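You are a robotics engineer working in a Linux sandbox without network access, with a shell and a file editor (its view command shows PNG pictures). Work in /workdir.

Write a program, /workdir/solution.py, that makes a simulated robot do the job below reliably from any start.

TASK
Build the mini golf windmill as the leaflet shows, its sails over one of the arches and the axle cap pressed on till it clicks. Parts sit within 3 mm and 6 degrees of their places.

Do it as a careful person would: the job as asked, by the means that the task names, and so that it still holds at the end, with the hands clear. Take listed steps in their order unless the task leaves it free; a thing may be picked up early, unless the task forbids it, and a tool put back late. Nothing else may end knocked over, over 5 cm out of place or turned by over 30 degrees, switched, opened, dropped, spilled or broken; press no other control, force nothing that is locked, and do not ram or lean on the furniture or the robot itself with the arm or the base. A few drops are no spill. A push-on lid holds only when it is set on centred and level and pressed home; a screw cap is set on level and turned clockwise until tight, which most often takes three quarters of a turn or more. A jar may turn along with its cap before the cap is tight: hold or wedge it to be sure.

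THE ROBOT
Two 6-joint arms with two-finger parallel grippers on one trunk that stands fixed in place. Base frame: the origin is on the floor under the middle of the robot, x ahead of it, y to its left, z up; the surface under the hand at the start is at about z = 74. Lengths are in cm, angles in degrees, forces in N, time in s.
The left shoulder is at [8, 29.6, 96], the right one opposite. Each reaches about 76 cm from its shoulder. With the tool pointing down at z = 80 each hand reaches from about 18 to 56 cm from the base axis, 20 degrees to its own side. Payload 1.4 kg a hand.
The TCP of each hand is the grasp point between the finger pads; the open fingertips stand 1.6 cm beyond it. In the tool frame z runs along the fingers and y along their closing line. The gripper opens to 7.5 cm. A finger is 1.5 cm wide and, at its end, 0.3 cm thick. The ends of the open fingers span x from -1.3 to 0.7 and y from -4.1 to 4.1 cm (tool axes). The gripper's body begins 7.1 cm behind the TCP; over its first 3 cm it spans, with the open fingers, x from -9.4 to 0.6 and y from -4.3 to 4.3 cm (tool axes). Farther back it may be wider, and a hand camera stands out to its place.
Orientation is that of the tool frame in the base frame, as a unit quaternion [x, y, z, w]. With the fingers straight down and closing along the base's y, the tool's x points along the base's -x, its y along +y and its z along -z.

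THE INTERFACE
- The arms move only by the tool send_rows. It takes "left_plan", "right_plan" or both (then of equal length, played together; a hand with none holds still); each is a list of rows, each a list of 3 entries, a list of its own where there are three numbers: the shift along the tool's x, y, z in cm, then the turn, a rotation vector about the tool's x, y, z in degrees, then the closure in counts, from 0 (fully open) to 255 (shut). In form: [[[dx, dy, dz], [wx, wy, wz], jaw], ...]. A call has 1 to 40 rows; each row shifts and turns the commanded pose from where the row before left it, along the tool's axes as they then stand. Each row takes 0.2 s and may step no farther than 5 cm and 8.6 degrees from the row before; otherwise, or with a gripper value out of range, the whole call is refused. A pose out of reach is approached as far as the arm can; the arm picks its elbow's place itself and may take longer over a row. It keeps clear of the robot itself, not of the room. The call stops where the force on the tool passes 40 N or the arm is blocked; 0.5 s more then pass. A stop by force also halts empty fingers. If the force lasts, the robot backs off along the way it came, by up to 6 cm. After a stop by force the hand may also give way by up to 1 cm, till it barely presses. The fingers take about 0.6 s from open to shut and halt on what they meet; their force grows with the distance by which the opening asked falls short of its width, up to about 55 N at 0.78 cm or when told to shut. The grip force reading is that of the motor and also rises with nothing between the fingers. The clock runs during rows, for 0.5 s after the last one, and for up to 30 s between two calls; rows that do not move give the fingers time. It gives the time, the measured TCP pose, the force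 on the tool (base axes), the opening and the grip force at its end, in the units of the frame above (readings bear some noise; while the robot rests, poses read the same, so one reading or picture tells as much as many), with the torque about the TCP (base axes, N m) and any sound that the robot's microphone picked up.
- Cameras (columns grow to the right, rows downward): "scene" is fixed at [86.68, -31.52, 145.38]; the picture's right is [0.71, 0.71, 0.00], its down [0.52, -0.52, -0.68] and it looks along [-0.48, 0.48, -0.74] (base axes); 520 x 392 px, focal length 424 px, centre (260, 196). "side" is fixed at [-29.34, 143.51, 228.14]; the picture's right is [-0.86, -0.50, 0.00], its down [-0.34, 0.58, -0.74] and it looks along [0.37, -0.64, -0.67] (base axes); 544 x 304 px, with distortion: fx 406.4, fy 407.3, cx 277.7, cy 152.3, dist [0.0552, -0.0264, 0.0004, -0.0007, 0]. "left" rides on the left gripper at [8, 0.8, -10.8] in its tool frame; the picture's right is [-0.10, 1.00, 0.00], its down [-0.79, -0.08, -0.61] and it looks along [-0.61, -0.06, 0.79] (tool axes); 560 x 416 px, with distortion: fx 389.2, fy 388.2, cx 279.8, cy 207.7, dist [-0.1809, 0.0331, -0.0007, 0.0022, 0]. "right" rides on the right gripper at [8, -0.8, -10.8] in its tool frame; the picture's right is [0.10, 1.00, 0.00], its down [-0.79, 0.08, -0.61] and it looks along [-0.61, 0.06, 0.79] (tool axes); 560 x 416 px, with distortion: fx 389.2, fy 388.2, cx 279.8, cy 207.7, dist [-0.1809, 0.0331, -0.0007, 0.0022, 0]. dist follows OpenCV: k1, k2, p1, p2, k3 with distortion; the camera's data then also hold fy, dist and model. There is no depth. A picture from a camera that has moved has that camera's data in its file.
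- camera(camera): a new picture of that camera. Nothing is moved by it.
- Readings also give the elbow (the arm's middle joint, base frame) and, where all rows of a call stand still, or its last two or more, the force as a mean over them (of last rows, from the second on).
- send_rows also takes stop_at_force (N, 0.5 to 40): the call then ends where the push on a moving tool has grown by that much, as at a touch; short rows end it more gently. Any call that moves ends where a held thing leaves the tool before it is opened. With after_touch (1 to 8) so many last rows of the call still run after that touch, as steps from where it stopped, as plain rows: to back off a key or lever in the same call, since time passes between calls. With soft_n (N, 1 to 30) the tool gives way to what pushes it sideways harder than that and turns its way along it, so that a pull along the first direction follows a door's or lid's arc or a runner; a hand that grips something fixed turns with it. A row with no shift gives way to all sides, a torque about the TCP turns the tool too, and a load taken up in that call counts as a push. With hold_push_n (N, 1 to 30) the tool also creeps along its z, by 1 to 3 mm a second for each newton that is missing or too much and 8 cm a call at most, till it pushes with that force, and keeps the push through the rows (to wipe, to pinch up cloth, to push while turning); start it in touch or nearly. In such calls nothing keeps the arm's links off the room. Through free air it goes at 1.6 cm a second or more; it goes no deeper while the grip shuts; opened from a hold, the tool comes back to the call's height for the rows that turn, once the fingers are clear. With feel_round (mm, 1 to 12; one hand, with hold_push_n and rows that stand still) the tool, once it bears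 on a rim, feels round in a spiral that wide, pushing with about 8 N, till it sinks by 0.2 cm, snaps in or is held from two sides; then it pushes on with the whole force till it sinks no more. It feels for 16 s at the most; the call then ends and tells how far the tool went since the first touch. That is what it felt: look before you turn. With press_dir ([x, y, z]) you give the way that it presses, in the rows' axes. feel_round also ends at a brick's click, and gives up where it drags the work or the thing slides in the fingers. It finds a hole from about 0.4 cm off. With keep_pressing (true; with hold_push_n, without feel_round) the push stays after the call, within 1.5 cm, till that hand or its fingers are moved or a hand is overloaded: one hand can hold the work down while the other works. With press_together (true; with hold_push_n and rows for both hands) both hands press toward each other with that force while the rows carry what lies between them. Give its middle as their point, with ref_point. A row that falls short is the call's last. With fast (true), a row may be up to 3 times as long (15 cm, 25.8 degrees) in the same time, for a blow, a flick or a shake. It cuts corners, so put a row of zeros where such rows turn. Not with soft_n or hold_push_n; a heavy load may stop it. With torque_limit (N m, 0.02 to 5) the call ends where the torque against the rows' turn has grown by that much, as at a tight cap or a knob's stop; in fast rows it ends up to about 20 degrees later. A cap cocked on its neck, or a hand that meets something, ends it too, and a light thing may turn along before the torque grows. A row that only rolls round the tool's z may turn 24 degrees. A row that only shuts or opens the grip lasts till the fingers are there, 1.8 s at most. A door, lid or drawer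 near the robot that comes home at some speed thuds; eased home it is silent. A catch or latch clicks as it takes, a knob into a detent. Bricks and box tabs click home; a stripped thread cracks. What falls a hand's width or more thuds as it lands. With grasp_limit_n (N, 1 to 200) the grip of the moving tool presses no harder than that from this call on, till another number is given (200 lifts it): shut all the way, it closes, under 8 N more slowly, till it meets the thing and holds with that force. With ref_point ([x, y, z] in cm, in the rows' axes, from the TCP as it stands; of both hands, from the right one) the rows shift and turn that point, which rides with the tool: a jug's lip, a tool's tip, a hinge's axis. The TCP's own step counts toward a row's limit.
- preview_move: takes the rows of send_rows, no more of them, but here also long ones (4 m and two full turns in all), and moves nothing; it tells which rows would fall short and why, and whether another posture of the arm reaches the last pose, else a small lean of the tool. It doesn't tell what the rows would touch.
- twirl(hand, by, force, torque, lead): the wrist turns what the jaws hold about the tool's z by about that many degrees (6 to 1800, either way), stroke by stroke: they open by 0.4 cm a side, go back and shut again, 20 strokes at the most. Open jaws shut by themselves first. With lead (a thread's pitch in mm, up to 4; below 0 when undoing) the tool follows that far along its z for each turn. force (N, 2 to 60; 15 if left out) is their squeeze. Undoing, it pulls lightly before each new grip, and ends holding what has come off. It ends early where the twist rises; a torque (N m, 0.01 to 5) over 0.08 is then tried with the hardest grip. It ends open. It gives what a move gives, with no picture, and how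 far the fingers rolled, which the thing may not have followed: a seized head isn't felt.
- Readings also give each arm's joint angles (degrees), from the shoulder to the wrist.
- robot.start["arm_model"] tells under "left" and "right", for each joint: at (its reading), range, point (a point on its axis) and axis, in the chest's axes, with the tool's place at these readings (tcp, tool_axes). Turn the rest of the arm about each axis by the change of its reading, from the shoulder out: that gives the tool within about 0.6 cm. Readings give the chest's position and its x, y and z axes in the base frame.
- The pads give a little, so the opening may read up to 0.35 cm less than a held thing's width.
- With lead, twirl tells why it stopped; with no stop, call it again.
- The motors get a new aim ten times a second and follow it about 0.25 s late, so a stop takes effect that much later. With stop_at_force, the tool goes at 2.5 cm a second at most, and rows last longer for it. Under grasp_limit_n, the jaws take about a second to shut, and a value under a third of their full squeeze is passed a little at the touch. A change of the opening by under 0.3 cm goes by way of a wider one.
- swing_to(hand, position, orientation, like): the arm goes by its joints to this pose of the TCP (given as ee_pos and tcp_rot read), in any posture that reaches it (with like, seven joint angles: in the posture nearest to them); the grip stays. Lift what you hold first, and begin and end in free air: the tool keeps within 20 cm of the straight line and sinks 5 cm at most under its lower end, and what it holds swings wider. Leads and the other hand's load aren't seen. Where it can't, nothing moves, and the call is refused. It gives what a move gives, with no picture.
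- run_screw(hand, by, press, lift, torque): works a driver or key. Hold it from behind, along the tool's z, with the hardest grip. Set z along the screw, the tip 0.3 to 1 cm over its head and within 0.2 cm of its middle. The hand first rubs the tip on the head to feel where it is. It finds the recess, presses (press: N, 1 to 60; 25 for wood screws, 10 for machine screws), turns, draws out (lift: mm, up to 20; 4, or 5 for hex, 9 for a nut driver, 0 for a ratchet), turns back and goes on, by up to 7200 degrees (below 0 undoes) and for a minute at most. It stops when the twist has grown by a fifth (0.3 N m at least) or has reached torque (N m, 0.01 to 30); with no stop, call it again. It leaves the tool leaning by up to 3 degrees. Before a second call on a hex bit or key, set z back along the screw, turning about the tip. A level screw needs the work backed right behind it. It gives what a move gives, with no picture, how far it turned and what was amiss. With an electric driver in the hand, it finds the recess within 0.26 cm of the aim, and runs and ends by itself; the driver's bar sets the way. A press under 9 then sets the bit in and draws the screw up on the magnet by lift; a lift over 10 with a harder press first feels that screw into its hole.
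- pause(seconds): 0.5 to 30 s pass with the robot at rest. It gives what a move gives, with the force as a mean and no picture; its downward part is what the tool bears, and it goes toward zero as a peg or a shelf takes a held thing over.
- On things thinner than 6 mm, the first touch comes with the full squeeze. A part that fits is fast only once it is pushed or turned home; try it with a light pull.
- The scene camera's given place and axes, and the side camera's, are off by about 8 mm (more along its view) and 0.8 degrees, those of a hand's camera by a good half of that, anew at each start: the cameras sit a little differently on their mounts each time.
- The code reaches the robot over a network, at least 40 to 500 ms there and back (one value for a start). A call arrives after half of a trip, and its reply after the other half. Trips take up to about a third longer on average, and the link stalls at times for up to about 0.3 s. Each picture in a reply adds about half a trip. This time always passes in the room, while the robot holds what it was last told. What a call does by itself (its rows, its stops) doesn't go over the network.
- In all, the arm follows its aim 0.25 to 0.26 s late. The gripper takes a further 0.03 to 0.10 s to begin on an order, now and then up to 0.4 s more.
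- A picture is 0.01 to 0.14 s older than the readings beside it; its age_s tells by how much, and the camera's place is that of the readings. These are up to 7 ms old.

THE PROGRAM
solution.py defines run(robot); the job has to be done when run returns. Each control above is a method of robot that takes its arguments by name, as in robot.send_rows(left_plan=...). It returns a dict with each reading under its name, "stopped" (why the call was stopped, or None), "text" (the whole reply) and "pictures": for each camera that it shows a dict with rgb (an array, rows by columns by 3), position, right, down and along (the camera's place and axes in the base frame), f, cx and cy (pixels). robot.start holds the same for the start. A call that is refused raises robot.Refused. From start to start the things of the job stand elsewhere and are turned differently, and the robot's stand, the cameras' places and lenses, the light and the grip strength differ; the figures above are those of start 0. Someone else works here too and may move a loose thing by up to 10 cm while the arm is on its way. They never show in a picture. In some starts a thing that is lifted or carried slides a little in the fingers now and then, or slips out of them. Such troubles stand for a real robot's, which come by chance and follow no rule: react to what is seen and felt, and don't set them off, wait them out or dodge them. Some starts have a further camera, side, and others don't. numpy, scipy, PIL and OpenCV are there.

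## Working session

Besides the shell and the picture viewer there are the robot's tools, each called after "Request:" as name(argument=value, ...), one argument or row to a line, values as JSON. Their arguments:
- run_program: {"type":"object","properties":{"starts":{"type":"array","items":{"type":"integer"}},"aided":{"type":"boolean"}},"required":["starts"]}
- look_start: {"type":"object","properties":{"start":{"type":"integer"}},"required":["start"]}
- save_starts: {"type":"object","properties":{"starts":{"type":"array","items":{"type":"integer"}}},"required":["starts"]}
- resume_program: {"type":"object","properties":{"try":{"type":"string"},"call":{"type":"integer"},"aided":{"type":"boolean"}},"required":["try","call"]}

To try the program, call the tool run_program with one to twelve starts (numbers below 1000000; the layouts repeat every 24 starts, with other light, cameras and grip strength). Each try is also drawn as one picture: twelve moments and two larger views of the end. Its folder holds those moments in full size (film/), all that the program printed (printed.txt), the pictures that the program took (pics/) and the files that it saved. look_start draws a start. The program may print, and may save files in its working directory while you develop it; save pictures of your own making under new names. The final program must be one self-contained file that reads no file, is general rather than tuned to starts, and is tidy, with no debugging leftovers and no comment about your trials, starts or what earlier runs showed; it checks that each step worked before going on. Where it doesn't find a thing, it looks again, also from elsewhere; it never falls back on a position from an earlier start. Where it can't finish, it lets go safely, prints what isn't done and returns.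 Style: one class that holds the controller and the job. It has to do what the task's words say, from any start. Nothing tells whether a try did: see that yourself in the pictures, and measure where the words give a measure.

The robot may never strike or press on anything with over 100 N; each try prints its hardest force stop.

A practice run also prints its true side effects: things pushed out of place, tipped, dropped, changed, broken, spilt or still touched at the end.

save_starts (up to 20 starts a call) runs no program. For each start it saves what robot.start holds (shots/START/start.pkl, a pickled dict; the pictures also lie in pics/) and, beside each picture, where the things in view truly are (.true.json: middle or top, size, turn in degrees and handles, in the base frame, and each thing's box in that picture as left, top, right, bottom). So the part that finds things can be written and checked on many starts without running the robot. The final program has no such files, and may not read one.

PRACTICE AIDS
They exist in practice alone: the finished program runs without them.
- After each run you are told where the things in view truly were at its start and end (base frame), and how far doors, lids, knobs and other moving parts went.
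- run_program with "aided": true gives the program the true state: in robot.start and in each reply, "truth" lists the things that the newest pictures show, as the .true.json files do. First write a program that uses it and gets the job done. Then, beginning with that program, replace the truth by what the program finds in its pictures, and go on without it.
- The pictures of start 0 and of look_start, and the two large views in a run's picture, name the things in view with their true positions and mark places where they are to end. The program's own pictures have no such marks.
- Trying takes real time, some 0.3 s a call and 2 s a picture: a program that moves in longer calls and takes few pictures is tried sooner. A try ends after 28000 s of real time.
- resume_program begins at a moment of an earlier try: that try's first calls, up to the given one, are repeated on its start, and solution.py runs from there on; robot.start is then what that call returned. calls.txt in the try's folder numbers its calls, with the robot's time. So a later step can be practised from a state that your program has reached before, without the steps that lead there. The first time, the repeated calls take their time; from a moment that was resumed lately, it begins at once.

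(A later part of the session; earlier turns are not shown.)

```bash
cd /workdir; ls; wc src/*
```

```text
_all.py
armdata.pkl
build.py
cal.pkl
dbg.py
dev.py
e1.py
e2.py
e3.py
ed.py
fing.pkl
kin.py
lg.sh
lib0.py
looks.py
m1.py
m2.py
m3.py
m4.py
m5.py
m6.py
mont.py
old
pics
plot.py
runs
seg.sh
shots
show.py
slides.py
solution.py
src
src_old
start0
t1.py
t10.py
t11.py
t12.py
t13.py
t14.py
t15.py
t16.py
t17.py
t18.py
t19.py
t2.py
t20.py
t21.py
t22.py
t23.py
t24.py
t25.py
t26.py
t27.py
t28.py
t29.py
t3.py
t30.py
t4.py
t5.py
t6.py
t7.py
t8.py
t9.py
v
  129   541  3938 src/a_geom.py
   30   171  1265 src/b_colour.py
  111   759  5402 src/c_solid.py
   74   515  4386 src/d_kit.py
  225  1471 10912 src/e_arm.py
  231  1630 12294 src/f_see.py
  116   917  6685 src/g_parts.py
  465  2919 25550 src/h_class.py
  507  3019 27669 src/i_job.py
 1888 11942 98101 total
```

```bash
cd /workdir; cat src/a_geom.py src/e_arm.py
```

```text
"""Builds the mini golf windmill with two arms, guided by edge models fitted to the pictures.

Lengths are in cm, joint angles in radians and poses are 4 x 4 matrices. "World" is the frame of the
work board: its origin lies on the table under the board's middle, x points away from the robot.
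"""
import contextlib
import functools
import itertools
import re
from types import SimpleNamespace as Record

import cv2
import numpy as np
from scipy import ndimage
from scipy.linalg import block_diag
from scipy.sparse.csgraph import dijkstra
from scipy.spatial.transform import Rotation

# ---------------------------------------------------------------- geometry

EYE = np.eye(3)
X, Y, Z = EYE
DEGREE = np.pi / 180
norm, inv = np.linalg.norm, np.linalg.inv


def unit(v):
    return v / (norm(v, axis=-1, keepdims=True) + 1e-12)


def rot(w):
    """Rotation matrices of rotation vectors."""
    return Rotation.from_rotvec(w.reshape(-1, 3)).as_matrix().reshape(w.shape + (3,))


def rotvec(T):
    return Rotation.from_matrix(T[..., :3, :3]).as_rotvec()


def turn(axis, degrees):
    return rot(np.multiply.outer(np.radians(degrees), axis))


def axes_of(x, y, z):
    """The rotation whose axes come nearest to these."""
    u, _, v = np.linalg.svd(np.array([x, y, z], float).T)
    return u @ v


def pose(p=(0, 0, 0), R=EYE):
    T = np.zeros(np.broadcast_shapes(np.shape(p)[:-1], R.shape[:-2]) + (4, 4))
    T[..., :3, :3], T[..., :3, 3], T[..., 3, 3] = R, p, 1
    return T


def apply(T, points):
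    """The points moved by one pose, or by each of many."""
    moved = np.asarray(points, float) @ T[..., :3, :3].swapaxes(-1, -2)
    return moved + (T[:3, 3] if T.ndim == 2 else T[..., None, :3, 3])


def nudge(T, d):
    """T shifted by d[:3] and turned about its own origin by d[3:], both in the outer axes."""
    return pose(T[:3, 3] + d[..., :3], rot(d[..., 3:]) @ T[:3, :3])


def gap(A, B):
    """The nudge that takes B to A."""
    return np.concatenate([A[..., :3, 3] - B[:3, 3], rotvec(A[..., :3, :3] @ B[:3, :3].T)], -1)


def shifted(T, v):
    return pose(T[..., :3, 3] + v, T[..., :3, :3])


def spread(cm, degrees, R=EYE):
    """Covariance of a nudge with these standard deviations along and about the axes of R."""
    axes = block_diag(R[:3, :3], R[:3, :3]) * np.r_[np.ones(3) * cm, np.ones(3) * np.radians(degrees)]
    return axes @ axes.T


def limited(v, length):
    return v * min(1, length / (norm(v) + 1e-12))


def across(v, direction):
    return v - (v @ direction) * direction


FACETS = unit(np.array(sorted(itertools.product((-1.0, 0.0, 1.0), repeat=3), key=norm)[1:]))


def hull(points, margin=0.0):
    """A convex hull with 26 facets, as rows of normal and offset. The first six make a box."""
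    return np.c_[FACETS, -(np.asarray(points) @ FACETS.T).max(0) - margin]


def box(xs, ys, zs):
    return hull(list(itertools.product(xs, ys, zs)))


def capsule(a, b, radius):
    T = pose(a, np.linalg.svd([b - a])[2].T)
    return hull(apply(inv(T), [a, b]), radius) @ inv(T)


def distance(points, hulls):
    """How far the points are from the nearest hull, up to 8 cm."""
    flat = np.c_[points.reshape(-1, 3), np.ones(points.size // 3)].T.copy()
    least = np.full(flat.shape[1], 8.0)
    for planes in hulls:
        near = np.flatnonzero((planes[:6] @ flat).max(0) < least)
        least[near] = np.minimum(least[near], (planes @ flat[:, near]).max(0))
    return least.reshape(points.shape[:-1])


def screened(points, eye, hulls):
    """Whether one of the hulls lies between each point and the eye."""
    hidden = np.zeros(len(points), bool)
    for planes in hulls:
        a = planes[:, :3] @ points.T + planes[:, 3:]
        b = planes[:, :3] @ eye[:, None] + planes[:, 3:]
        if b.max() > 0:
            t = a / (a - b - 1e-9)
            hidden |= (np.where(a > b, t, 0).max(0, initial=0)
                       < np.where(a > b, 1, t).min(0, initial=1))
    return hidden


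# ---------------------------------------------------------------- the arms

JOINTS = [0, 1, 3, 4, 5, 6]  # the readings' entries that move
JOINT_AXES = np.array([Z, Y, Y, Y, X, Z])
STIFFNESS = np.array([320.0, 320, 320, 40, 40, 40])  # N m per radian
OPENING = 7.5
PAD = np.array([-0.1, 0, 0.75])  # the middle of the fingertips, in the tool frame

# A finger's cross-sections: tool z, back and front x, and thickness.
FINGER = np.array([[-8, -9.4, 0.9, 2.4], [-6, -9.4, 0.9, 2.4], [-5.3, -6.4, 0.9, 2.3],
                   [-3.4, -4.75, 0.9, 1.45], [-1.5, -2.95, 0.9, 0.62], [0, -1.65, 0.88, 0.42],
                   [1.12, -0.71, 0.86, 0.3], [1.56, 0.45, 0.6, 0.25]])
# The fingers' outlines as the hand's camera sees them, with y counted from the pad.
FINGER_TIP = [[-0.71, -0.03, 1.12], [0.55, 0.03, 1.54], [0.86, 0.16, 1.15], [0.89, 0.62, -1.56]]
FINGER_LINES = (np.array([[-5.24, 0.23, -4.04]] + FINGER_TIP + [[0.91, 2.31, -5.66]]),
                np.array([[-4.71, 0.19, -3.36]] + FINGER_TIP + [[0.82, 2.23, -5.22]]))
PALM = ((-9.4, 0.9), (-4.5, 4.5), (-10.1, -6.2))


def finger_shape(side, width):
    return make_shape([wire((line + Y * width / 2) * [1, s, 1], np.array([-0.3, s * (0.5 + width / 2), -3]),
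                            "finger", unit(X - Z)) for line, s in zip(FINGER_LINES, (-side, side))], 0.15)


def finger_points(levels, width):
    """Points round both fingers' cross-sections at these levels: (finger, level, point, 3)."""
    back, front, thick = (np.interp(levels, FINGER[:, 0], column) for column in FINGER.T[1:])
    one = np.array([[x, width / 2 + y, levels] for x in (back, (back + front) / 2, front)
                    for y in (0 * thick, thick)]).transpose(2, 0, 1)
    return np.array([one, one * [1, -1, 1]])


def make_arm(start, name):
    """An arm's chain from the robot's own model, with its errors still unknown."""
    model = start["arm_model"][name]
    at, limits, points, axes = (np.array(model[key], float)[JOINTS]
                                for key in ("at", "range", "point", "axis"))
    sign = np.sign(axes[0, 2])
    scale, zero = DEGREE * np.array([sign, 1, 1, 1, sign, sign]), np.array([0, 0, 0, 0, 90, 0])
    arm = Record(name=name, side=-sign, limits=np.sort((limits.T - zero) * scale, 0),
                 links=np.zeros((7, 3)), motors=(at - zero) * scale,
                 home=np.radians([-10 * sign, -5, 100, 62, 0, 0]))
    points[0, 2] = points[1, 2]
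    points[4:] = points[4] + axes[4] * ((points[5] - points[4]) @ axes[4])
    steps = np.diff(np.vstack([np.zeros(3), points, model["tcp"]]), axis=0)
    turns = np.concatenate([[EYE], frames(arm, arm.motors)[:6, :3, :3]])
    arm.links = np.einsum("ni,nij->nj", steps, turns)
    arm.chest = pose(start["chest position"], axes_of(*start["chest axes"]))
    tool = pose(start[name + "_ee_pos"], arm.chest[:3, :3] @ axes_of(*model["tool_axes"]))
    arm.told_mount = inv(tool) @ camera_pose(start["pictures"][name])
    # What is estimated: four kinds of joint error, the chest's pose in the world, the camera's mount.
    arm.errors, arm.base, arm.mount = np.zeros((4, 6)), arm.chest, arm.told_mount
    arm.cov = block_diag(np.diag(np.repeat(ERROR_SPREAD, 6) ** 2), spread([1.8, 1.8, 0.5], [0.7, 0.9, 1]),
                         spread([0.3, 0.3, 0.6], 0.35, arm.mount))
    arm.command, arm.in_step, arm.jaw, arm.width = arm.motors, False, 0, OPENING
    arm.held, arm.grip, arm.way_out, arm.calibrations = None, None, None, 0
    return arm


def frames(arm, q):
    """The poses of the six links and the tool in the chest's frame: (..., 7, 4, 4)."""
    steps = pose(arm.links, rot(np.concatenate([JOINT_AXES * q[..., None], 0 * q[..., None, :3]], -2)))
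    return np.stack(list(itertools.accumulate(np.moveaxis(steps, -3, 0), np.matmul)), -3)


def tool_at(arm, q):
    return arm.base @ frames(arm, q)[..., 6, :, :]


def solve(arm, T):
    """Joint angles that put the tool at T in the chest's frame; not a number where none do."""
    x, z = T[..., :3, 0], T[..., :3, 2]
    wrist = T[..., :3, 3] - T[..., :3, :3] @ arm.links[6] - arm.links[0]
    swing = np.arctan2(wrist[..., 1], wrist[..., 0])
    c, s = np.cos(swing), np.sin(swing)

    def in_plane(v):
        return v[..., 2] + 1j * (v[..., 0] * c + v[..., 1] * s)

    _, shoulder, upper, fore, hand = (link[2] + 1j * link[0] for link in arm.links[:5])
    down = np.exp(1j * np.angle(in_plane(z)))
    reach = in_plane(wrist) - shoulder - hand * down
    cosine = (abs(reach) ** 2 - abs(upper) ** 2 - abs(fore) ** 2) / (2 * abs(upper) * abs(fore))
    elbow = np.arccos(np.where(abs(cosine) < 1, cosine, np.nan)) - np.angle(fore / upper)
    lift = np.angle(reach) - np.angle(upper + fore * np.exp(1j * elbow))
    pitch = np.angle(down * np.exp(-1j * (lift + elbow)))
    sway = np.arctan2(z[..., 0] * s - z[..., 1] * c, abs(in_plane(z)))
    roll = np.arctan2((x[..., 1] * c - x[..., 0] * s) / np.cos(sway), (in_plane(x) / down).imag)
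    return np.stack([swing, lift, elbow, pitch, sway, roll], -1)


def joints_for(arm, T):
    return solve(arm, inv(arm.base) @ T)


def jacobian(arm, q, point):
    """The nudge of a pose at this point of the world for a turn of each joint."""
    links = arm.base @ frames(arm, q)[:6]
    axes = np.einsum("nij,nj->ni", links[:, :3, :3], JOINT_AXES)
    return np.c_[np.cross(axes, point - links[:, :3, 3]), axes].T


# A joint's true angle differs from its motor's by an offset, a sag per N m of weight, a play that
# follows the weight's sign, and a rest that holds only near the present posture.
ERROR_SPREAD = np.radians([2.0, 0.3, 0.5, 0.1])


def error_terms(arm, q):
    links = frames(arm, q)
    P = links[:, :3, 3]
    centres = np.array([P[0], (P[1] + P[2]) / 2, (P[2] + P[3]) / 2, 0.3 * P[3] + 0.7 * P[4],
                        apply(links[5], 3.5 * Z), apply(links[5], 7.6 * Z)])
    weights = np.triu(np.tile([0, 13.7, 9.8, 4.4, 3.9, 6.9], (6, 1)))
    moments = np.cross(weights @ centres - weights.sum(1)[:, None] * P[:6], -Z) / 100
    torque = np.einsum("nij,nj,ni->n", links[:6, :3, :3], JOINT_AXES, moments)
    return np.array([np.ones(6), torque, np.tanh(torque / 0.1), np.ones(6)])


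def joint_errors(arm, q):
    return (arm.errors * error_terms(arm, q)).sum(0)


def motors_for(arm, q):
    return q - joint_errors(arm, q - joint_errors(arm, q))


def set_motors(arm, motors):
    """Takes over a reading of the motors and reckons where the arm truly is."""
    keep = np.exp(-norm(motors - arm.motors) / (25 * DEGREE))
    fade = np.r_[np.ones(18), np.full(6, keep), np.ones(12)]
    arm.cov = arm.cov * np.outer(fade, fade) + np.diag(1 - fade ** 2) * ERROR_SPREAD[3] ** 2
    arm.errors[3] *= keep
    arm.motors, arm.q = motors, motors + joint_errors(arm, motors)
    arm.tool = tool_at(arm, arm.q)
    if arm.held:
        arm.held.T = arm.tool @ arm.grip


def camera_terms(arm):
    """How the hand camera's pose follows each of the things that are estimated."""
    eye = (arm.tool @ arm.mount)[:3, 3]
    J = jacobian(arm, arm.q, eye)
    lever = np.cross(EYE, eye - arm.base[:3, 3]).T
    return np.hstack([J * term for term in error_terms(arm, arm.motors)]
                     + [np.block([[EYE, lever], [0 * EYE, EYE]]), np.kron(np.eye(2), arm.tool[:3, :3])])


def learn(arm, terms, before, moved, after):
    """Kalman step for a camera pose that a fit has moved, its covariance narrowing as given."""
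    gain = arm.cov @ terms.T @ inv(before)
    step = gain @ moved
    arm.cov = arm.cov - gain @ (before - after) @ gain.T
    arm.errors = arm.errors + step[:24].reshape(4, 6)
    arm.base, arm.mount = nudge(arm.base, step[24:30]), nudge(arm.mount, step[30:])
    set_motors(arm, arm.motors)


def limbs(arm, q):
    """The arm and the hand's camera as capsules in the world: ends, radius, number of samples."""
    links = arm.base @ frames(arm, q)
    camera = apply(arm.told_mount, -1.2 * Z)

    def at(link, point=np.zeros(3)):
        return links[..., link, :3, :3] @ point + links[..., link, :3, 3]

    return [(at(1), at(2), 4.5, 3), (at(2), at(2, arm.links[3] * X), 4.5, 2),
            (at(2, arm.links[3] * X), at(3), 3.5, 8), (at(3, -Y), at(3, Y), 3.8, 2),
            (at(4), at(4, -5 * X), 3.6, 3), (at(4), at(5, 5.5 * Z), 3.3, 3),
            (at(5, 3 * Z), at(6, camera), 0.7, 7), (at(6, camera), at(6, camera + 0.1 * X), 1.8, 1)]


def hand_hulls(width):
    levels = finger_points(FINGER[:, 0], width)
    return np.array([hull(finger[i:i + 2].reshape(-1, 3)) for finger in levels
                     for i in range(len(FINGER) - 1)] + [box(*PALM)])


def arm_hulls(arm, q, width, loaded=True):
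    hand = list(hand_hulls(width)) + (list(arm.held.shape.hulls @ inv(arm.grip)) if loaded and arm.held else [])
    return list(hand @ inv(tool_at(arm, q))) + [capsule(*limb[:3]) for limb in limbs(arm, q)]


def hand_cloud(width):
    """Points on the gripper in the tool frame, and the room that each needs."""
    fingers = finger_points(np.r_[1.56, 1.12, np.arange(0.6, -3, -0.6), np.arange(-3, -6.5, -1)], width)
    fingers = fingers.reshape(-1, 3)
    palm = list(itertools.product(np.linspace(*PALM[0], 6), np.linspace(*PALM[1], 6), PALM[2]))
    return np.vstack([fingers, palm]), np.r_[0.1 + 0.05 * (1.56 - fingers[:, 2]), np.full(len(palm), 0.6)]


def clearance(arm, q, width, hulls, load=np.zeros((0, 3))):
    """For each posture: the spare room of the whole arm, and of all but its fingertips and load."""
    hand, needs = hand_cloud(width)
    clouds, needs = [apply(tool_at(arm, q), np.vstack([hand, load]))], [needs, np.zeros(len(load))]
    for a, b, radius, count in limbs(arm, q):
        clouds.append(np.linspace(b, a, count, endpoint=False, axis=1))
        needs.append(np.full(count, radius + 0.4))
    needs = np.concatenate(needs)
    spare = distance(np.concatenate(clouds, 1), hulls) - needs
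    return spare.min(1), spare[:, needs > 0.25].min(1)


def hands_apart(grasps, widths, other_grasp, other_width):
    """The spare room between two hands on one part, for each of the first one's grasps."""
    hulls = hand_hulls(other_width + 1.2) @ inv(other_grasp)
    room = np.zeros(grasps.shape[:-2])
    for width in np.unique(widths):
        some, (hand, needs) = np.broadcast_to(widths == width, room.shape), hand_cloud(width + 1)
        room[some] = (distance(apply(grasps[some], hand), hulls) - 2 * needs).min(1)
    return room


def crowding(room):
    return np.where(room > 0, np.exp(-room.clip(0)), np.inf)


def strain(arm, q):
    """A cost that grows near the joints' limits and the stretched elbow; infinite beyond them."""
    motors = np.nan_to_num(q - arm.errors[0], nan=9.0)
    room = np.minimum(motors - arm.limits[0], arm.limits[1] - motors) / DEGREE
    room[..., 2] = np.minimum(room[..., 2] - 15, (motors[..., 2] / DEGREE - 20) / 2)
    room[..., 4] -= 12
    return np.where(room.min(-1) > 3, np.exp((3 - np.maximum(room, 3)) / 7).sum(-1), np.inf)
```

```bash
cd /workdir; cat src/h_class.py
```

```text
# ---------------------------------------------------------------- the job

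Trouble = RuntimeError


class WindmillBuilder:
    """Controls both arms and carries out the leaflet's steps."""

    def __init__(self, robot):
        self.robot = robot
        self.rng = np.random.default_rng(0)
        self.arms = {name: make_arm(robot.start, name) for name in ("left", "right")}
        self.fixed = {name: None for name in robot.start["pictures"] if name not in self.arms}
        self.casts, self.stand_margin, self.clicked, self.setbacks = {}, 0.0, False, 0
        self.bodies = {body.name: body for body in make_kit()}
        self.stand, self.board, self.base, *self.parts = self.bodies.values()
        self.read(robot.start)

    # ------------------------------------------------------------ moving

    def other(self, arm):
        return self.arms["left" if arm.name == "right" else "right"]

    def read(self, reply):
        self.reply = reply
        for sound in re.findall(r"snap|click|pop", reply.get("heard") or ""):
            self.clicked = sound != "pop" and self.bodies["sails"].done
        for arm in self.arms.values():
            R = Rotation.from_quat(reply[arm.name + "_tcp_rot"]).as_matrix()
            set_motors(arm, solve(arm, inv(arm.chest) @ pose(reply[arm.name + "_ee_pos"], R)))
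            arm.width, arm.force = reply[arm.name + "_width"], np.array(reply[arm.name + "_wrist_force"])

    @staticmethod
    def rows(arm, commands):
        """Rows of tool steps for these commands, rounded as the robot rounds them, and their sum."""
        aim, rows = arm.aim, []
        for T in frames(arm, commands)[:, 6]:
            step = inv(aim) @ T
            shift, spin = step[:3, 3].round(2), np.degrees(rotvec(step)).round(2)
            rows.append([shift.tolist(), spin.tolist(), arm.jaw])
            aim = aim @ pose(shift, rot(np.radians(spin)))
        return rows, aim

    def send(self, *plans, **options):
        """Sends each arm, in pairs of arm and commands, through its commands for the motors."""
        for start in range(0, len(plans[1]), 40):
            for arm, commands in zip(plans[::2], plans[1::2]):
                low, high = arm.limits + [[DEGREE], [-DEGREE]]
                chunk = np.clip(commands[start:start + 40], np.maximum(low, [-9, -9, 18 * DEGREE, -9, -9, -9]), high)
                options[arm.name + "_plan"], aim = self.rows(arm, chunk)
                arm.in_step, arm.aim, arm.command = False, aim, chunk[-1]
            self.read(self.robot.send_rows(**options))
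            self.log("send", arm.name, len(chunk), "lag", (arm.command - arm.motors) / DEGREE, "F", arm.force, "w", arm.width, self.reply["stopped"], lvl=2)  #dbg
            if self.reply["stopped"]:
                raise Trouble(f"a move was stopped: {self.reply['stopped']}")
            for arm in plans[::2]:
                arm.in_step = True

    def follow(self, arm, commands):
        """Sends commands that nothing should resist, and checks that the arm has got there."""
        self.send(arm, commands)
        miss = gap(arm.aim, frames(arm, arm.motors)[6])
        if norm(miss[:3]) > 1.5 or norm(miss[3:]) > 4 * DEGREE:
            self.get_in_step(arm)
            raise Trouble(f"the {arm.name} arm fell short")

    def get_in_step(self, arm):
        """Gives the arm a command in absolute terms, from which later rows are counted."""
        arm.command, arm.aim = arm.motors, frames(arm, arm.motors)[6]
        T = arm.chest @ arm.aim
        self.read(self.robot.swing_to(hand=arm.name, position=T[:3, 3].tolist(),
                                      orientation=Rotation.from_matrix(T[:3, :3]).as_quat().tolist()))
        arm.in_step = True

    def glide(self, arm, goal, speed=4.0):
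        """Moves the tool along a straight line, at so many cm a second."""
        d = gap(goal, arm.tool)
        count = int(max(norm(d[:3]) / (0.2 * speed), norm(d[3:]) / (3 * DEGREE))) + 1
        path = joints_for(arm, nudge(arm.tool, np.linspace(0, d, count + 1)[1:]))
        if not np.isfinite(path).all():
            raise Trouble("the straight way is out of reach")
        lag = np.clip(arm.command - arm.motors, -DEGREE, DEGREE)
        self.follow(arm, np.array([motors_for(arm, q) for q in path]) + lag)

    def creep(self, arm, goal, point, way, step=0.3, within=np.inf, steer=0.6):
        """Moves a point of the tool to its goal in short steps along `way`, and steers it onto its
        line with the three large joints, which stick least. It ends `within` so much of that line.
        False if the way was barred."""
        goal, arm.way_out = goal @ pose(point), -way
        for _ in range(40):
            miss = gap(goal, arm.tool @ pose(point))
            ahead, aside = miss[:3] @ way, across(miss[:3], way)
            J = jacobian(arm, arm.q, apply(arm.tool, point))
            lag = J @ (arm.command - arm.motors)
            self.log("  creep", dg(miss), "lag", dg(lag), arm.force, lvl=2)  #dbg
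            if lag[:3] @ way > 1.1 or (lag[:3] @ way > 0.4 and -arm.force @ way > 7):
                return False
            if ahead < 0.07 and norm(aside) < within:
                break
            within += 0.005 * (ahead < 0.07)
            stride = np.clip(ahead if within > 1 else 0.6 * ahead, 0, max(step, 0.25 * ahead))
            spin = limited(lag[3:] + 0.4 * miss[3:], 1.5 * DEGREE) - lag[3:]
            spin *= ahead > 0.5 and norm(miss[3:]) > 0.4 * DEGREE
            sideways = across(lag[:3], way)
            sideways = limited(sideways + limited(steer * aside, 0.15 + 0.1 * ahead), DEGREE * norm(J[:3, 1])) - sideways
            spin += limited(J[3:, :3] @ np.linalg.solve(J[:3, :3], sideways), 2.5 * DEGREE * norm(sideways))
            change = np.linalg.solve(J, np.r_[way * stride + sideways, spin])
            self.send(arm, np.linspace(arm.command, arm.command + change, 2 + int(stride / 0.5))[1:])
        return True

    def grip(self, arm, width, **options):
        arm.jaw = int(np.clip(255 * (1 - width / OPENING), 0, 255))
        self.send(arm, np.array([arm.command] * 2), **options)

    def open(self, arm, width=OPENING):
        """Sets the empty fingers to this width, where they have room for it."""
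        self.back_off(arm)
        if abs(arm.width - min(width, OPENING)) > 0.15:
            self.grip(arm, width)

    # ------------------------------------------------------------ planning moves

    def obstacles(self, *without):
        """The table, the leaflet's easel and every thing whose place is known."""
        hulls = [box((-99, 99), (-99, 99), (-50, 0)),
                 box((0, 30), (-25, 25), (-20, 32)) @ inv(pose(17 * X, turn(Y, 28.8))),
                 hulls_of(self.stand)[0] - [0, 0, 0, self.stand_margin]]
        held = [arm.held for arm in self.arms.values()]
        return hulls + [h for body in self.bodies.values()
                        if body.T is not None and body not in held + list(without) for h in hulls_of(body)]

    @staticmethod
    def clutter():
        """The table beyond the board's ends, where other things may lie."""
        heap = np.array([[x, y, z] for x in (-15, 35) for y, z in ((29, 0), (29, 2), (35, 8), (70, 8))])
        return [hull(heap), hull(heap * [1, -1, 1])]

    def load(self, arm):
        points = apply(arm.grip, arm.held.shape.points) if arm.held else np.zeros((0, 3))
        return points[::len(points) // 120 + 1]

    def route(self, arm, goal, margin):
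        """Postures between which the arm can go to the goal in straight lines of its joints, with
        this margin on its way. None if there are none."""
        other = self.other(arm)
        hulls = self.obstacles() + self.clutter() + arm_hulls(other, other.q, other.width)

        def room(q):
            return clearance(arm, q, arm.width, hulls, self.load(arm))[0]

        nodes = ends = np.array([arm.q, goal])
        room_at_ends = room(ends)

        @functools.cache
        def clear(i, k):
            line = np.linspace(nodes[i], nodes[k], int(norm(nodes[k] - nodes[i]) / (2 * DEGREE)) + 3)
            need = (room_at_ends - 0.1 + 5 * norm(line[:, None] - ends, axis=2)).min(1).clip(None, margin)
            return all((room(line[some]) > need[some]).all() for some in (slice(1, None, 5), slice(None)))

        if clear(0, 1):
            return ends
        middles = tool_at(arm, arm.q + self.rng.uniform(-0.3, 1.3, (300, 1)).clip(0, 1) * (goal - arm.q))
        sizes = self.rng.uniform(0.3, 1.1, (300, 1))
        vias = joints_for(arm, shifted(middles, sizes * self.rng.normal([-3, 0, 9], [7, 8, 6], (300, 3))))
        vias = vias + sizes ** 3 * self.rng.normal(0, [0, 0, 0, 0.3, 0.3, 0.3], vias.shape)
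        vias = vias[strain(arm, vias) < 0.7 + strain(arm, ends).clip(None, 1).max()]
        nodes = np.vstack([ends, vias[room(vias) > margin + 0.4][:100]])
        lengths = (norm((nodes[:, None] - nodes) * [2, 2, 2, 1, 1, 0.5], axis=2) + 0.3)
        for _ in range(400):
            before, path = dijkstra(lengths, indices=0, return_predecessors=True)[1], [1]
            while path[0] > 0:
                path.insert(0, before[path[0]])
            if path[0] < 0:
                break
            blocked = next((edge for edge in zip(path, path[1:]) if not clear(*sorted(edge))), None)
            if not blocked:
                return nodes[path]
            lengths[blocked] = lengths[blocked[::-1]] = np.inf
        return None

    @staticmethod
    def paced(arm, stops):
        """Commands for the motors that lead through these postures, slowing down at each."""
        path = []
        for a, b in zip(stops, stops[1:]):
            poses = tool_at(arm, np.linspace(a, b, 11))
            steps = inv(poses[:-1]) @ poses[1:]
            count = 3 + int(10 * max(norm(steps[:, :3, 3], axis=1).max() / 3.2,
                                     norm(rotvec(steps), axis=1).max() / (6 * DEGREE)))
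            pace = np.minimum(3, 1 + np.minimum(np.arange(count), np.arange(count)[::-1])).cumsum()
            path += list(a + np.outer(pace / pace[-1], b - a))
        return np.array([motors_for(arm, q) for q in path])

    def is_allowed(self, arm, commands):
        """Asks the robot whether the arm can follow these commands."""
        sketch = self.rows(arm, commands[::-(len(commands) // 40 + 1)][::-1])[0]
        preview = self.robot.preview_move(**{arm.name + "_plan": sketch})["text"]
        self.stand_margin += 0.3 * ("robot's body" in preview)
        if "every row is in reach" not in preview: self.log("PREVIEW", preview[:400])  #dbg
        return "every row is in reach" in preview

    def travel(self, arm, goal):
        """Goes to a posture through free air. An idle other arm makes way if need be."""
        if not np.isfinite(goal).all():
            raise Trouble(f"the {arm.name} arm's goal is out of reach")
        self.back_off(arm)
        for margin in (1.8, 1.8, 1.8, 1.2, 1.2, 1.2, 0.7, 0.7):
            stops = self.route(arm, goal, margin)
            if stops is not None and self.is_allowed(arm, commands := self.paced(arm, stops)):
                self.log("travel", arm.name, margin, len(stops) - 1, len(commands), goal / DEGREE, tool_at(arm, goal)[:3, 3])  #dbg
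                return self.follow(arm, commands)
            if not self.other(arm).held and goal is not arm.home:
                self.withdraw(self.other(arm))
        raise Trouble(f"the {arm.name} arm has no free way")

    def viewpoint(self, arm, target, prefer, distances=(26, 33), avoid=()):
        """A posture from which the hand's camera sees the target. `prefer` gives a cost for each
        direction from the target to the camera."""
        grid = np.meshgrid(np.arange(0, 360, 20), [10, 22, 35, 50, 65, 80], np.arange(-120, 121, 30), distances)
        azimuth, elevation, roll, away = (g.ravel() + self.rng.uniform(-2, 2, g.size) for g in grid)
        sight = turn(Z, azimuth) @ turn(Y, 90 + elevation) @ turn(Z, roll)
        R, back = sight @ turn(Y, 28), -sight[:, :, 2]
        q = joints_for(arm, pose(target + back * away[:, None] - R @ arm.mount[:3, 3], R))
        cost = strain(arm, q) + prefer(back) + 0.015 * away + 0.08 * np.nan_to_num(norm(q - arm.q, axis=1))
        best = np.argsort(cost)[:min(600, np.isfinite(cost).sum())]
        if len(best):
            other = self.other(arm)
            hulls = self.obstacles() + arm_hulls(other, other.q, other.width) + list(avoid)
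            room = clearance(arm, q[best], arm.width, hulls + self.clutter(), self.load(arm))[0]
            for i in best[room > 3]:
                if not screened(target + back[[i]] * 7, target + back[i] * away[i], hulls)[0]:
                    return q[i]
        raise Trouble(f"the {arm.name} hand has no place to look from")

    # ------------------------------------------------------------ looking

    def known(self):
        return [body for body in self.bodies.values() if not body.lost]

    def holder(self, part):
        return next((arm for arm in self.arms.values() if arm.held is part), None)

    def riders(self, body):
        """The fitted parts that move along with the body."""
        return [rider for part in self.parts if part.done and part.on == body.name
                for rider in [part] + self.riders(part)]

    def picture(self, name):
        view = make_view(name, self.robot.camera(camera=name)["pictures"][name], self.casts.get(name, 0))
        arm = self.arms.get(name)
        if arm:
            view.T, terms = arm.tool @ arm.mount, camera_terms(arm)
            view.cov = terms @ arm.cov @ terms.T + spread(0.025, 0.09)
        elif self.fixed[name]:
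            view.T, view.cov = self.fixed[name].T, self.fixed[name].cov + spread(0.03, 0.02)
        view.screens = [h @ view.T for arm in self.arms.values()
                        for h in arm_hulls(arm, arm.q, arm.width, loaded=False)]
        return view

    def balance(self, view):
        """Takes the camera's colour cast from the board and the green of the base."""
        casts = []
        for colour, top, half in (("board", pose(Z * BOARD_TOP), [14, 26, 0]),
                                  ("green", self.base.T, [6, 9, 0])):
            points = apply(top, 0.01 * Z + self.rng.uniform(-1, 1, (300, 3)) * half)
            points = points[sees(view, points, self.known())]
            if len(points) > 40:
                tones = np.median(sample(view.tones, project(view, points)), 0)
                casts.append(tones - COLOURS[colour][:3])
        if len(casts) == 2:
            self.casts[view.name] = np.mean(casts, 0)
            view.tones -= self.casts[view.name]

    def calibrate(self, arm, view):
        """Finds how the camera sits on its mount from the outline of the open fingers."""
        own = Record(**{**vars(view), "T": arm.mount, "cov": arm.cov[30:, 30:] + spread(0.04, 0.1),
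                        "screens": []})
        before = own.cov
        fingers = Record(name="fingers", shape=finger_shape(arm.side, arm.width), T=pose(),
                         cov=spread(0.002, 0.01))
        fit([own], [fingers], seek=[own])
        self.log("mount", arm.name, round(own.share, 2), dg(gap(own.T, arm.told_mount)))  #dbg
        if own.share > 0.85:
            learn(arm, np.eye(36)[30:], before, gap(own.T, arm.mount), own.cov)
        return own.share > 0.85

    def look(self, *names, seek=()):
        """Takes pictures and fits the cameras, the mill and the held part to them. The things in
        `seek` are fitted too, and may be as far off as their covariances say."""
        self.read(self.robot.pause(seconds=0.5))
        views, bodies, trusted = [self.picture(name) for name in names], self.known(), []
        self.board.cov = spread(0.002, 0.005)
        moving = [body for body in bodies if body.done or body in seek or self.holder(body)]
        for body in moving:
            body.riders = self.riders(body)
            body.cov = body.cov + spread(*PLAY.get(body.kind, (0.03, 0.3)), body.T)
        priors = [(thing.T, thing.cov) for thing in views + bodies]
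        fit(views, bodies, seek=views + list(seek))
        for body, (T, _) in zip(bodies, priors[len(views):]):
            if body is not self.stand and (body not in moving or body.share < 0.5 and body.expected > 5):
                body.T, body.cov = T, AT_REST
        for view, (T, cov) in zip(views, priors):
            self.log("look", view.name, "%.2f of %d" % (view.share, view.expected), dg(gap(view.T, T)), view=view)  #dbg
            if view.share < 0.55 or view.expected < 20:
                view.T, view.cov = T, cov
                continue
            trusted.append(view)
            if view.name not in self.casts:
                self.balance(view)
            if view.name in self.fixed:
                self.fixed[view.name] = view
                continue
            arm = self.arms[view.name]
            held, arm.held = arm.held, None
            learn(arm, camera_terms(arm), cov, gap(view.T, T), view.cov)
            arm.held = held
        for arm in self.arms.values():
            if arm.held:
                arm.grip = inv(arm.tool) @ arm.held.T
        sails = self.bodies["sails"]
        if sails.done and sails.share < 0.6 and sails.expected > 60:  # they turn freely
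            self.recognise(sails, views, sails.T @ spins(48)[:12])
        self.log("   ", " ".join("%s %.2f/%d" % (b.name[:2] + b.kind[:4], b.share, b.expected) for b in bodies if b.expected > 3))  #dbg
        return trusted

    def look_at(self, arm, target, direction=Z, distances=(33, 40)):
        self.open(arm)
        self.travel(arm, self.viewpoint(arm, target, lambda back: 3 * (1 - back @ unit(direction)), distances))
        return self.look(arm.name)

    def ground(self, xy):
        """The height of the table, the board or the block on it under each place."""
        height = np.zeros(len(xy))
        for body in (self.board, self.base):
            local = apply(inv(body.T), np.c_[xy, height])[:, :2]
            for solid in body.shape.solids:
                inside = ((local > solid.outline.min(0)) & (local < solid.outline.max(0))).all(1)
                height[inside] = body.T[2, 3] + solid.high
        return height

    def try_pose(self, part, views, T, cov):
        """Fits a copy of the part to the views, from this pose on."""
        trial, others = make_body("trial", part.kind, T), [body for body in self.known() if body is not part]
        for _ in range(2):
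            trial.cov = cov
            fit([Record(**vars(view)) for view in views], [trial], others, seek=[trial])
        trial.share *= trial.expected > 15
        return trial

    def recognise(self, part, views, hints):
        """Searches the views for the part near each of these poses."""
        tried = [self.try_pose(part, views, T, spread([0.3, 0.3, 0.6], 3, T)) for T in hints]
        self.log("hints", part.name, *["| %s %.2f/%d" % (t.T[:3, 3].round(1), t.share, t.expected) for t in tried])  #dbg
        best = max(tried, key=lambda trial: trial.share, default=None)
        if best and best.share > 0.75:
            part.T, part.cov, part.lost = best.T, best.cov, False

    def detect(self, part, views, hints=(), middle=(0, 0), half=(24, 38)):
        """Searches the views for a lost part: at the hinted poses, then in each way that it can lie."""
        self.recognise(part, views, hints)
        others, points = self.known(), part.shape.points
        centre = (points.min(0) + points.max(0)) / 2
        size = norm(points - centre, axis=1).max()
        margin = np.clip(0.12 * size, 0.22, 0.55)
        xy = np.stack(np.meshgrid(*(m + np.arange(-h, h, 1.5 * margin) for m, h in zip(middle, half))), -1)
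        xy = xy.reshape(-1, 2)
        for rest in part.rests:
            if not part.lost:
                break
            height = -((points - centre) @ rest[2]).min()
            spots = np.c_[xy, self.ground(xy) + height]
            free = distance(spots, self.obstacles(part)) > 0.5 * min(height, 1)
            seen = [free & sees(view, spots + 0.5 * height * Z, others) for view in views]
            upright = abs(rest[2, 2]) > 0.9
            period = {"sails": 90, "deck": 180}.get(part.kind, 1) if upright else 360 / (1 + part.round)
            guesses = []
            for R in turn(Z, np.arange(0, period, np.degrees(2 * margin / size))) @ rest:
                total, weight = np.zeros(len(xy)), np.full(len(xy), 0.15)
                for view, here in zip(views, seen):
                    sharpness = np.minimum(1, view.focal[0] / norm(spots[here] - view.T[:3, 3], axis=1) / 10)
                    total[here] += sharpness * resemblance(view, part.shape, R, spots[here] - R @ centre, margin)
                    weight[here] += sharpness
                scores = total / weight
                guesses += [(scores[i], pose(spots[i] - R @ centre, R)) for i in np.argsort(-scores)[:60]]
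            guesses.sort(key=lambda guess: -guess[0])
            tried = []
            for score, T in guesses:
                if len(tried) < 5 and all(norm(apply(T, centre) - apply(t.T, centre)) > 1.5 for t in tried):
                    tried.append(self.try_pose(part, views, T, spread([margin, margin, 0.25], 7)))
                    tried[-1].score = score
                    if tried[-1].share > 0.9 and tried[-1].expected > 30:
                        break
            self.log("detect", part.name, *["| %s %.2f %.2f/%d" % (t.T[:3, 3].round(1), t.score, t.share, t.expected) for t in tried])  #dbg
            best = max(tried, key=lambda trial: trial.share + trial.score)
            if best.share > 0.5 and best.score > 0.2:
                if best.share < 0.88:  # it may lean on something
                    tilts = np.c_[np.zeros((6, 3)), turn(Z, np.arange(6) * 60) @ X * min(0.45, 1.3 / size)]
                    leaning = shifted(nudge(best.T @ pose(centre), tilts), 0.3 * Z) @ pose(-centre)
                    tried = [self.try_pose(part, views, T, spread(margin, 7)) for T in leaning]
                    best = max(tried + [best], key=lambda trial: trial.share)
                    self.log("leaning", *["| %s %.2f/%d" % (t.T[:3, 3].round(1), t.share, t.expected) for t in tried])  #dbg
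                if best.share > 0.8:
                    part.T, part.cov, part.lost = best.T, best.cov, False

    def find_board(self):
        """Lays the world frame on the board as a fixed camera sees it."""
        xy = np.array(list(itertools.product(np.arange(24, 62, 1.3), np.arange(-26, 26, 1.3))))
        spots, turns = np.c_[xy, np.full(len(xy), TABLE)], turn(Z, np.arange(-16, 17, 4))
        views, trials = [self.picture(name) for name in self.fixed], []
        for view in views:
            scores = np.array([resemblance(view, SHAPES["board with base"], R, spots, 1.0) for R in turns])
            best = np.unravel_index(scores.argmax(), scores.shape)
            trial = make_body("board", "board with base", pose(spots[best[1]], turns[best[0]]))
            for _ in range(2):
                trial.cov = spread(1.2, [0.8, 0.8, 2.5])
                racked = [make_body(p.name, p.kind, trial.T @ p.T) for p in self.parts if p.T is not None]
                fit([Record(**{**vars(view), "cov": spread(0.01, 0.01)})], [trial], racked, seek=[trial])
            self.log("board", view.name, trial.T[:3, 3], rotvec(trial.T) / DEGREE, "%.2f %.2f/%d" % (scores.max(), trial.share, trial.expected))  #dbg
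            trials.append(trial)
        best = max(trials, key=lambda trial: (trial.share - 0.5) * trial.expected)
        if best.share < 0.6 or best.expected < 40:
            return False
        world = inv(pose([*best.T[:2, 3], TABLE], rot(Z * rotvec(best.T))))
        for view in views:
            view.T, view.cov = world @ view.T, spread(1.3, 0.8)
            self.fixed[view.name] = view
        self.stand.T, self.stand.cov = world, spread([1.5, 1.5, 0.1], [0.05, 0.05, 0.8])
        for arm in self.arms.values():
            arm.base = world @ arm.base
            set_motors(arm, arm.motors)
        return True

    def scan(self, lean=0.0):
        """Views of the whole work place from all cameras, the hands leaning by chance so much."""
        for arm in self.arms.values():
            self.withdraw(arm)
        views = self.look(*self.fixed, seek=[self.stand])
        for arm in self.arms.values():
            for target, direction in (([2, 10, 0], [-0.3, 0.1, 1]), ([-11, 4, 0], [0.1, 0.3, 1]),
                                      ([-8, 25, 0], [0, -0.1, 1]), ([9, 24, 0], [-0.6, 0.2, 1])):
                mirror = np.array([1, arm.side, 1])
                seen = self.look_at(arm, target * mirror, direction * mirror + self.rng.normal(0, [lean, lean, 0]))
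                if seen and arm.calibrations < 3:
                    arm.calibrations += self.calibrate(arm, seen[0])
                views += seen
            self.withdraw(arm)
        return views

    def survey(self):
        """Finds the board, calibrates both hands on it and finds the loose parts."""
        if not self.find_board():
            raise Trouble("the work board was not found")
        views = self.scan()
        for name in ("sails", "deck", "tube", "cap", "spacer"):
            self.detect(self.bodies[name], views)

    @staticmethod
    def is_withdrawn(arm):
        return norm(arm.q - arm.home) < 8 * DEGREE

    def withdraw(self, arm):
        """Takes the hand up and to its own side."""
        if not self.is_withdrawn(arm):
            self.travel(arm, arm.home)
```

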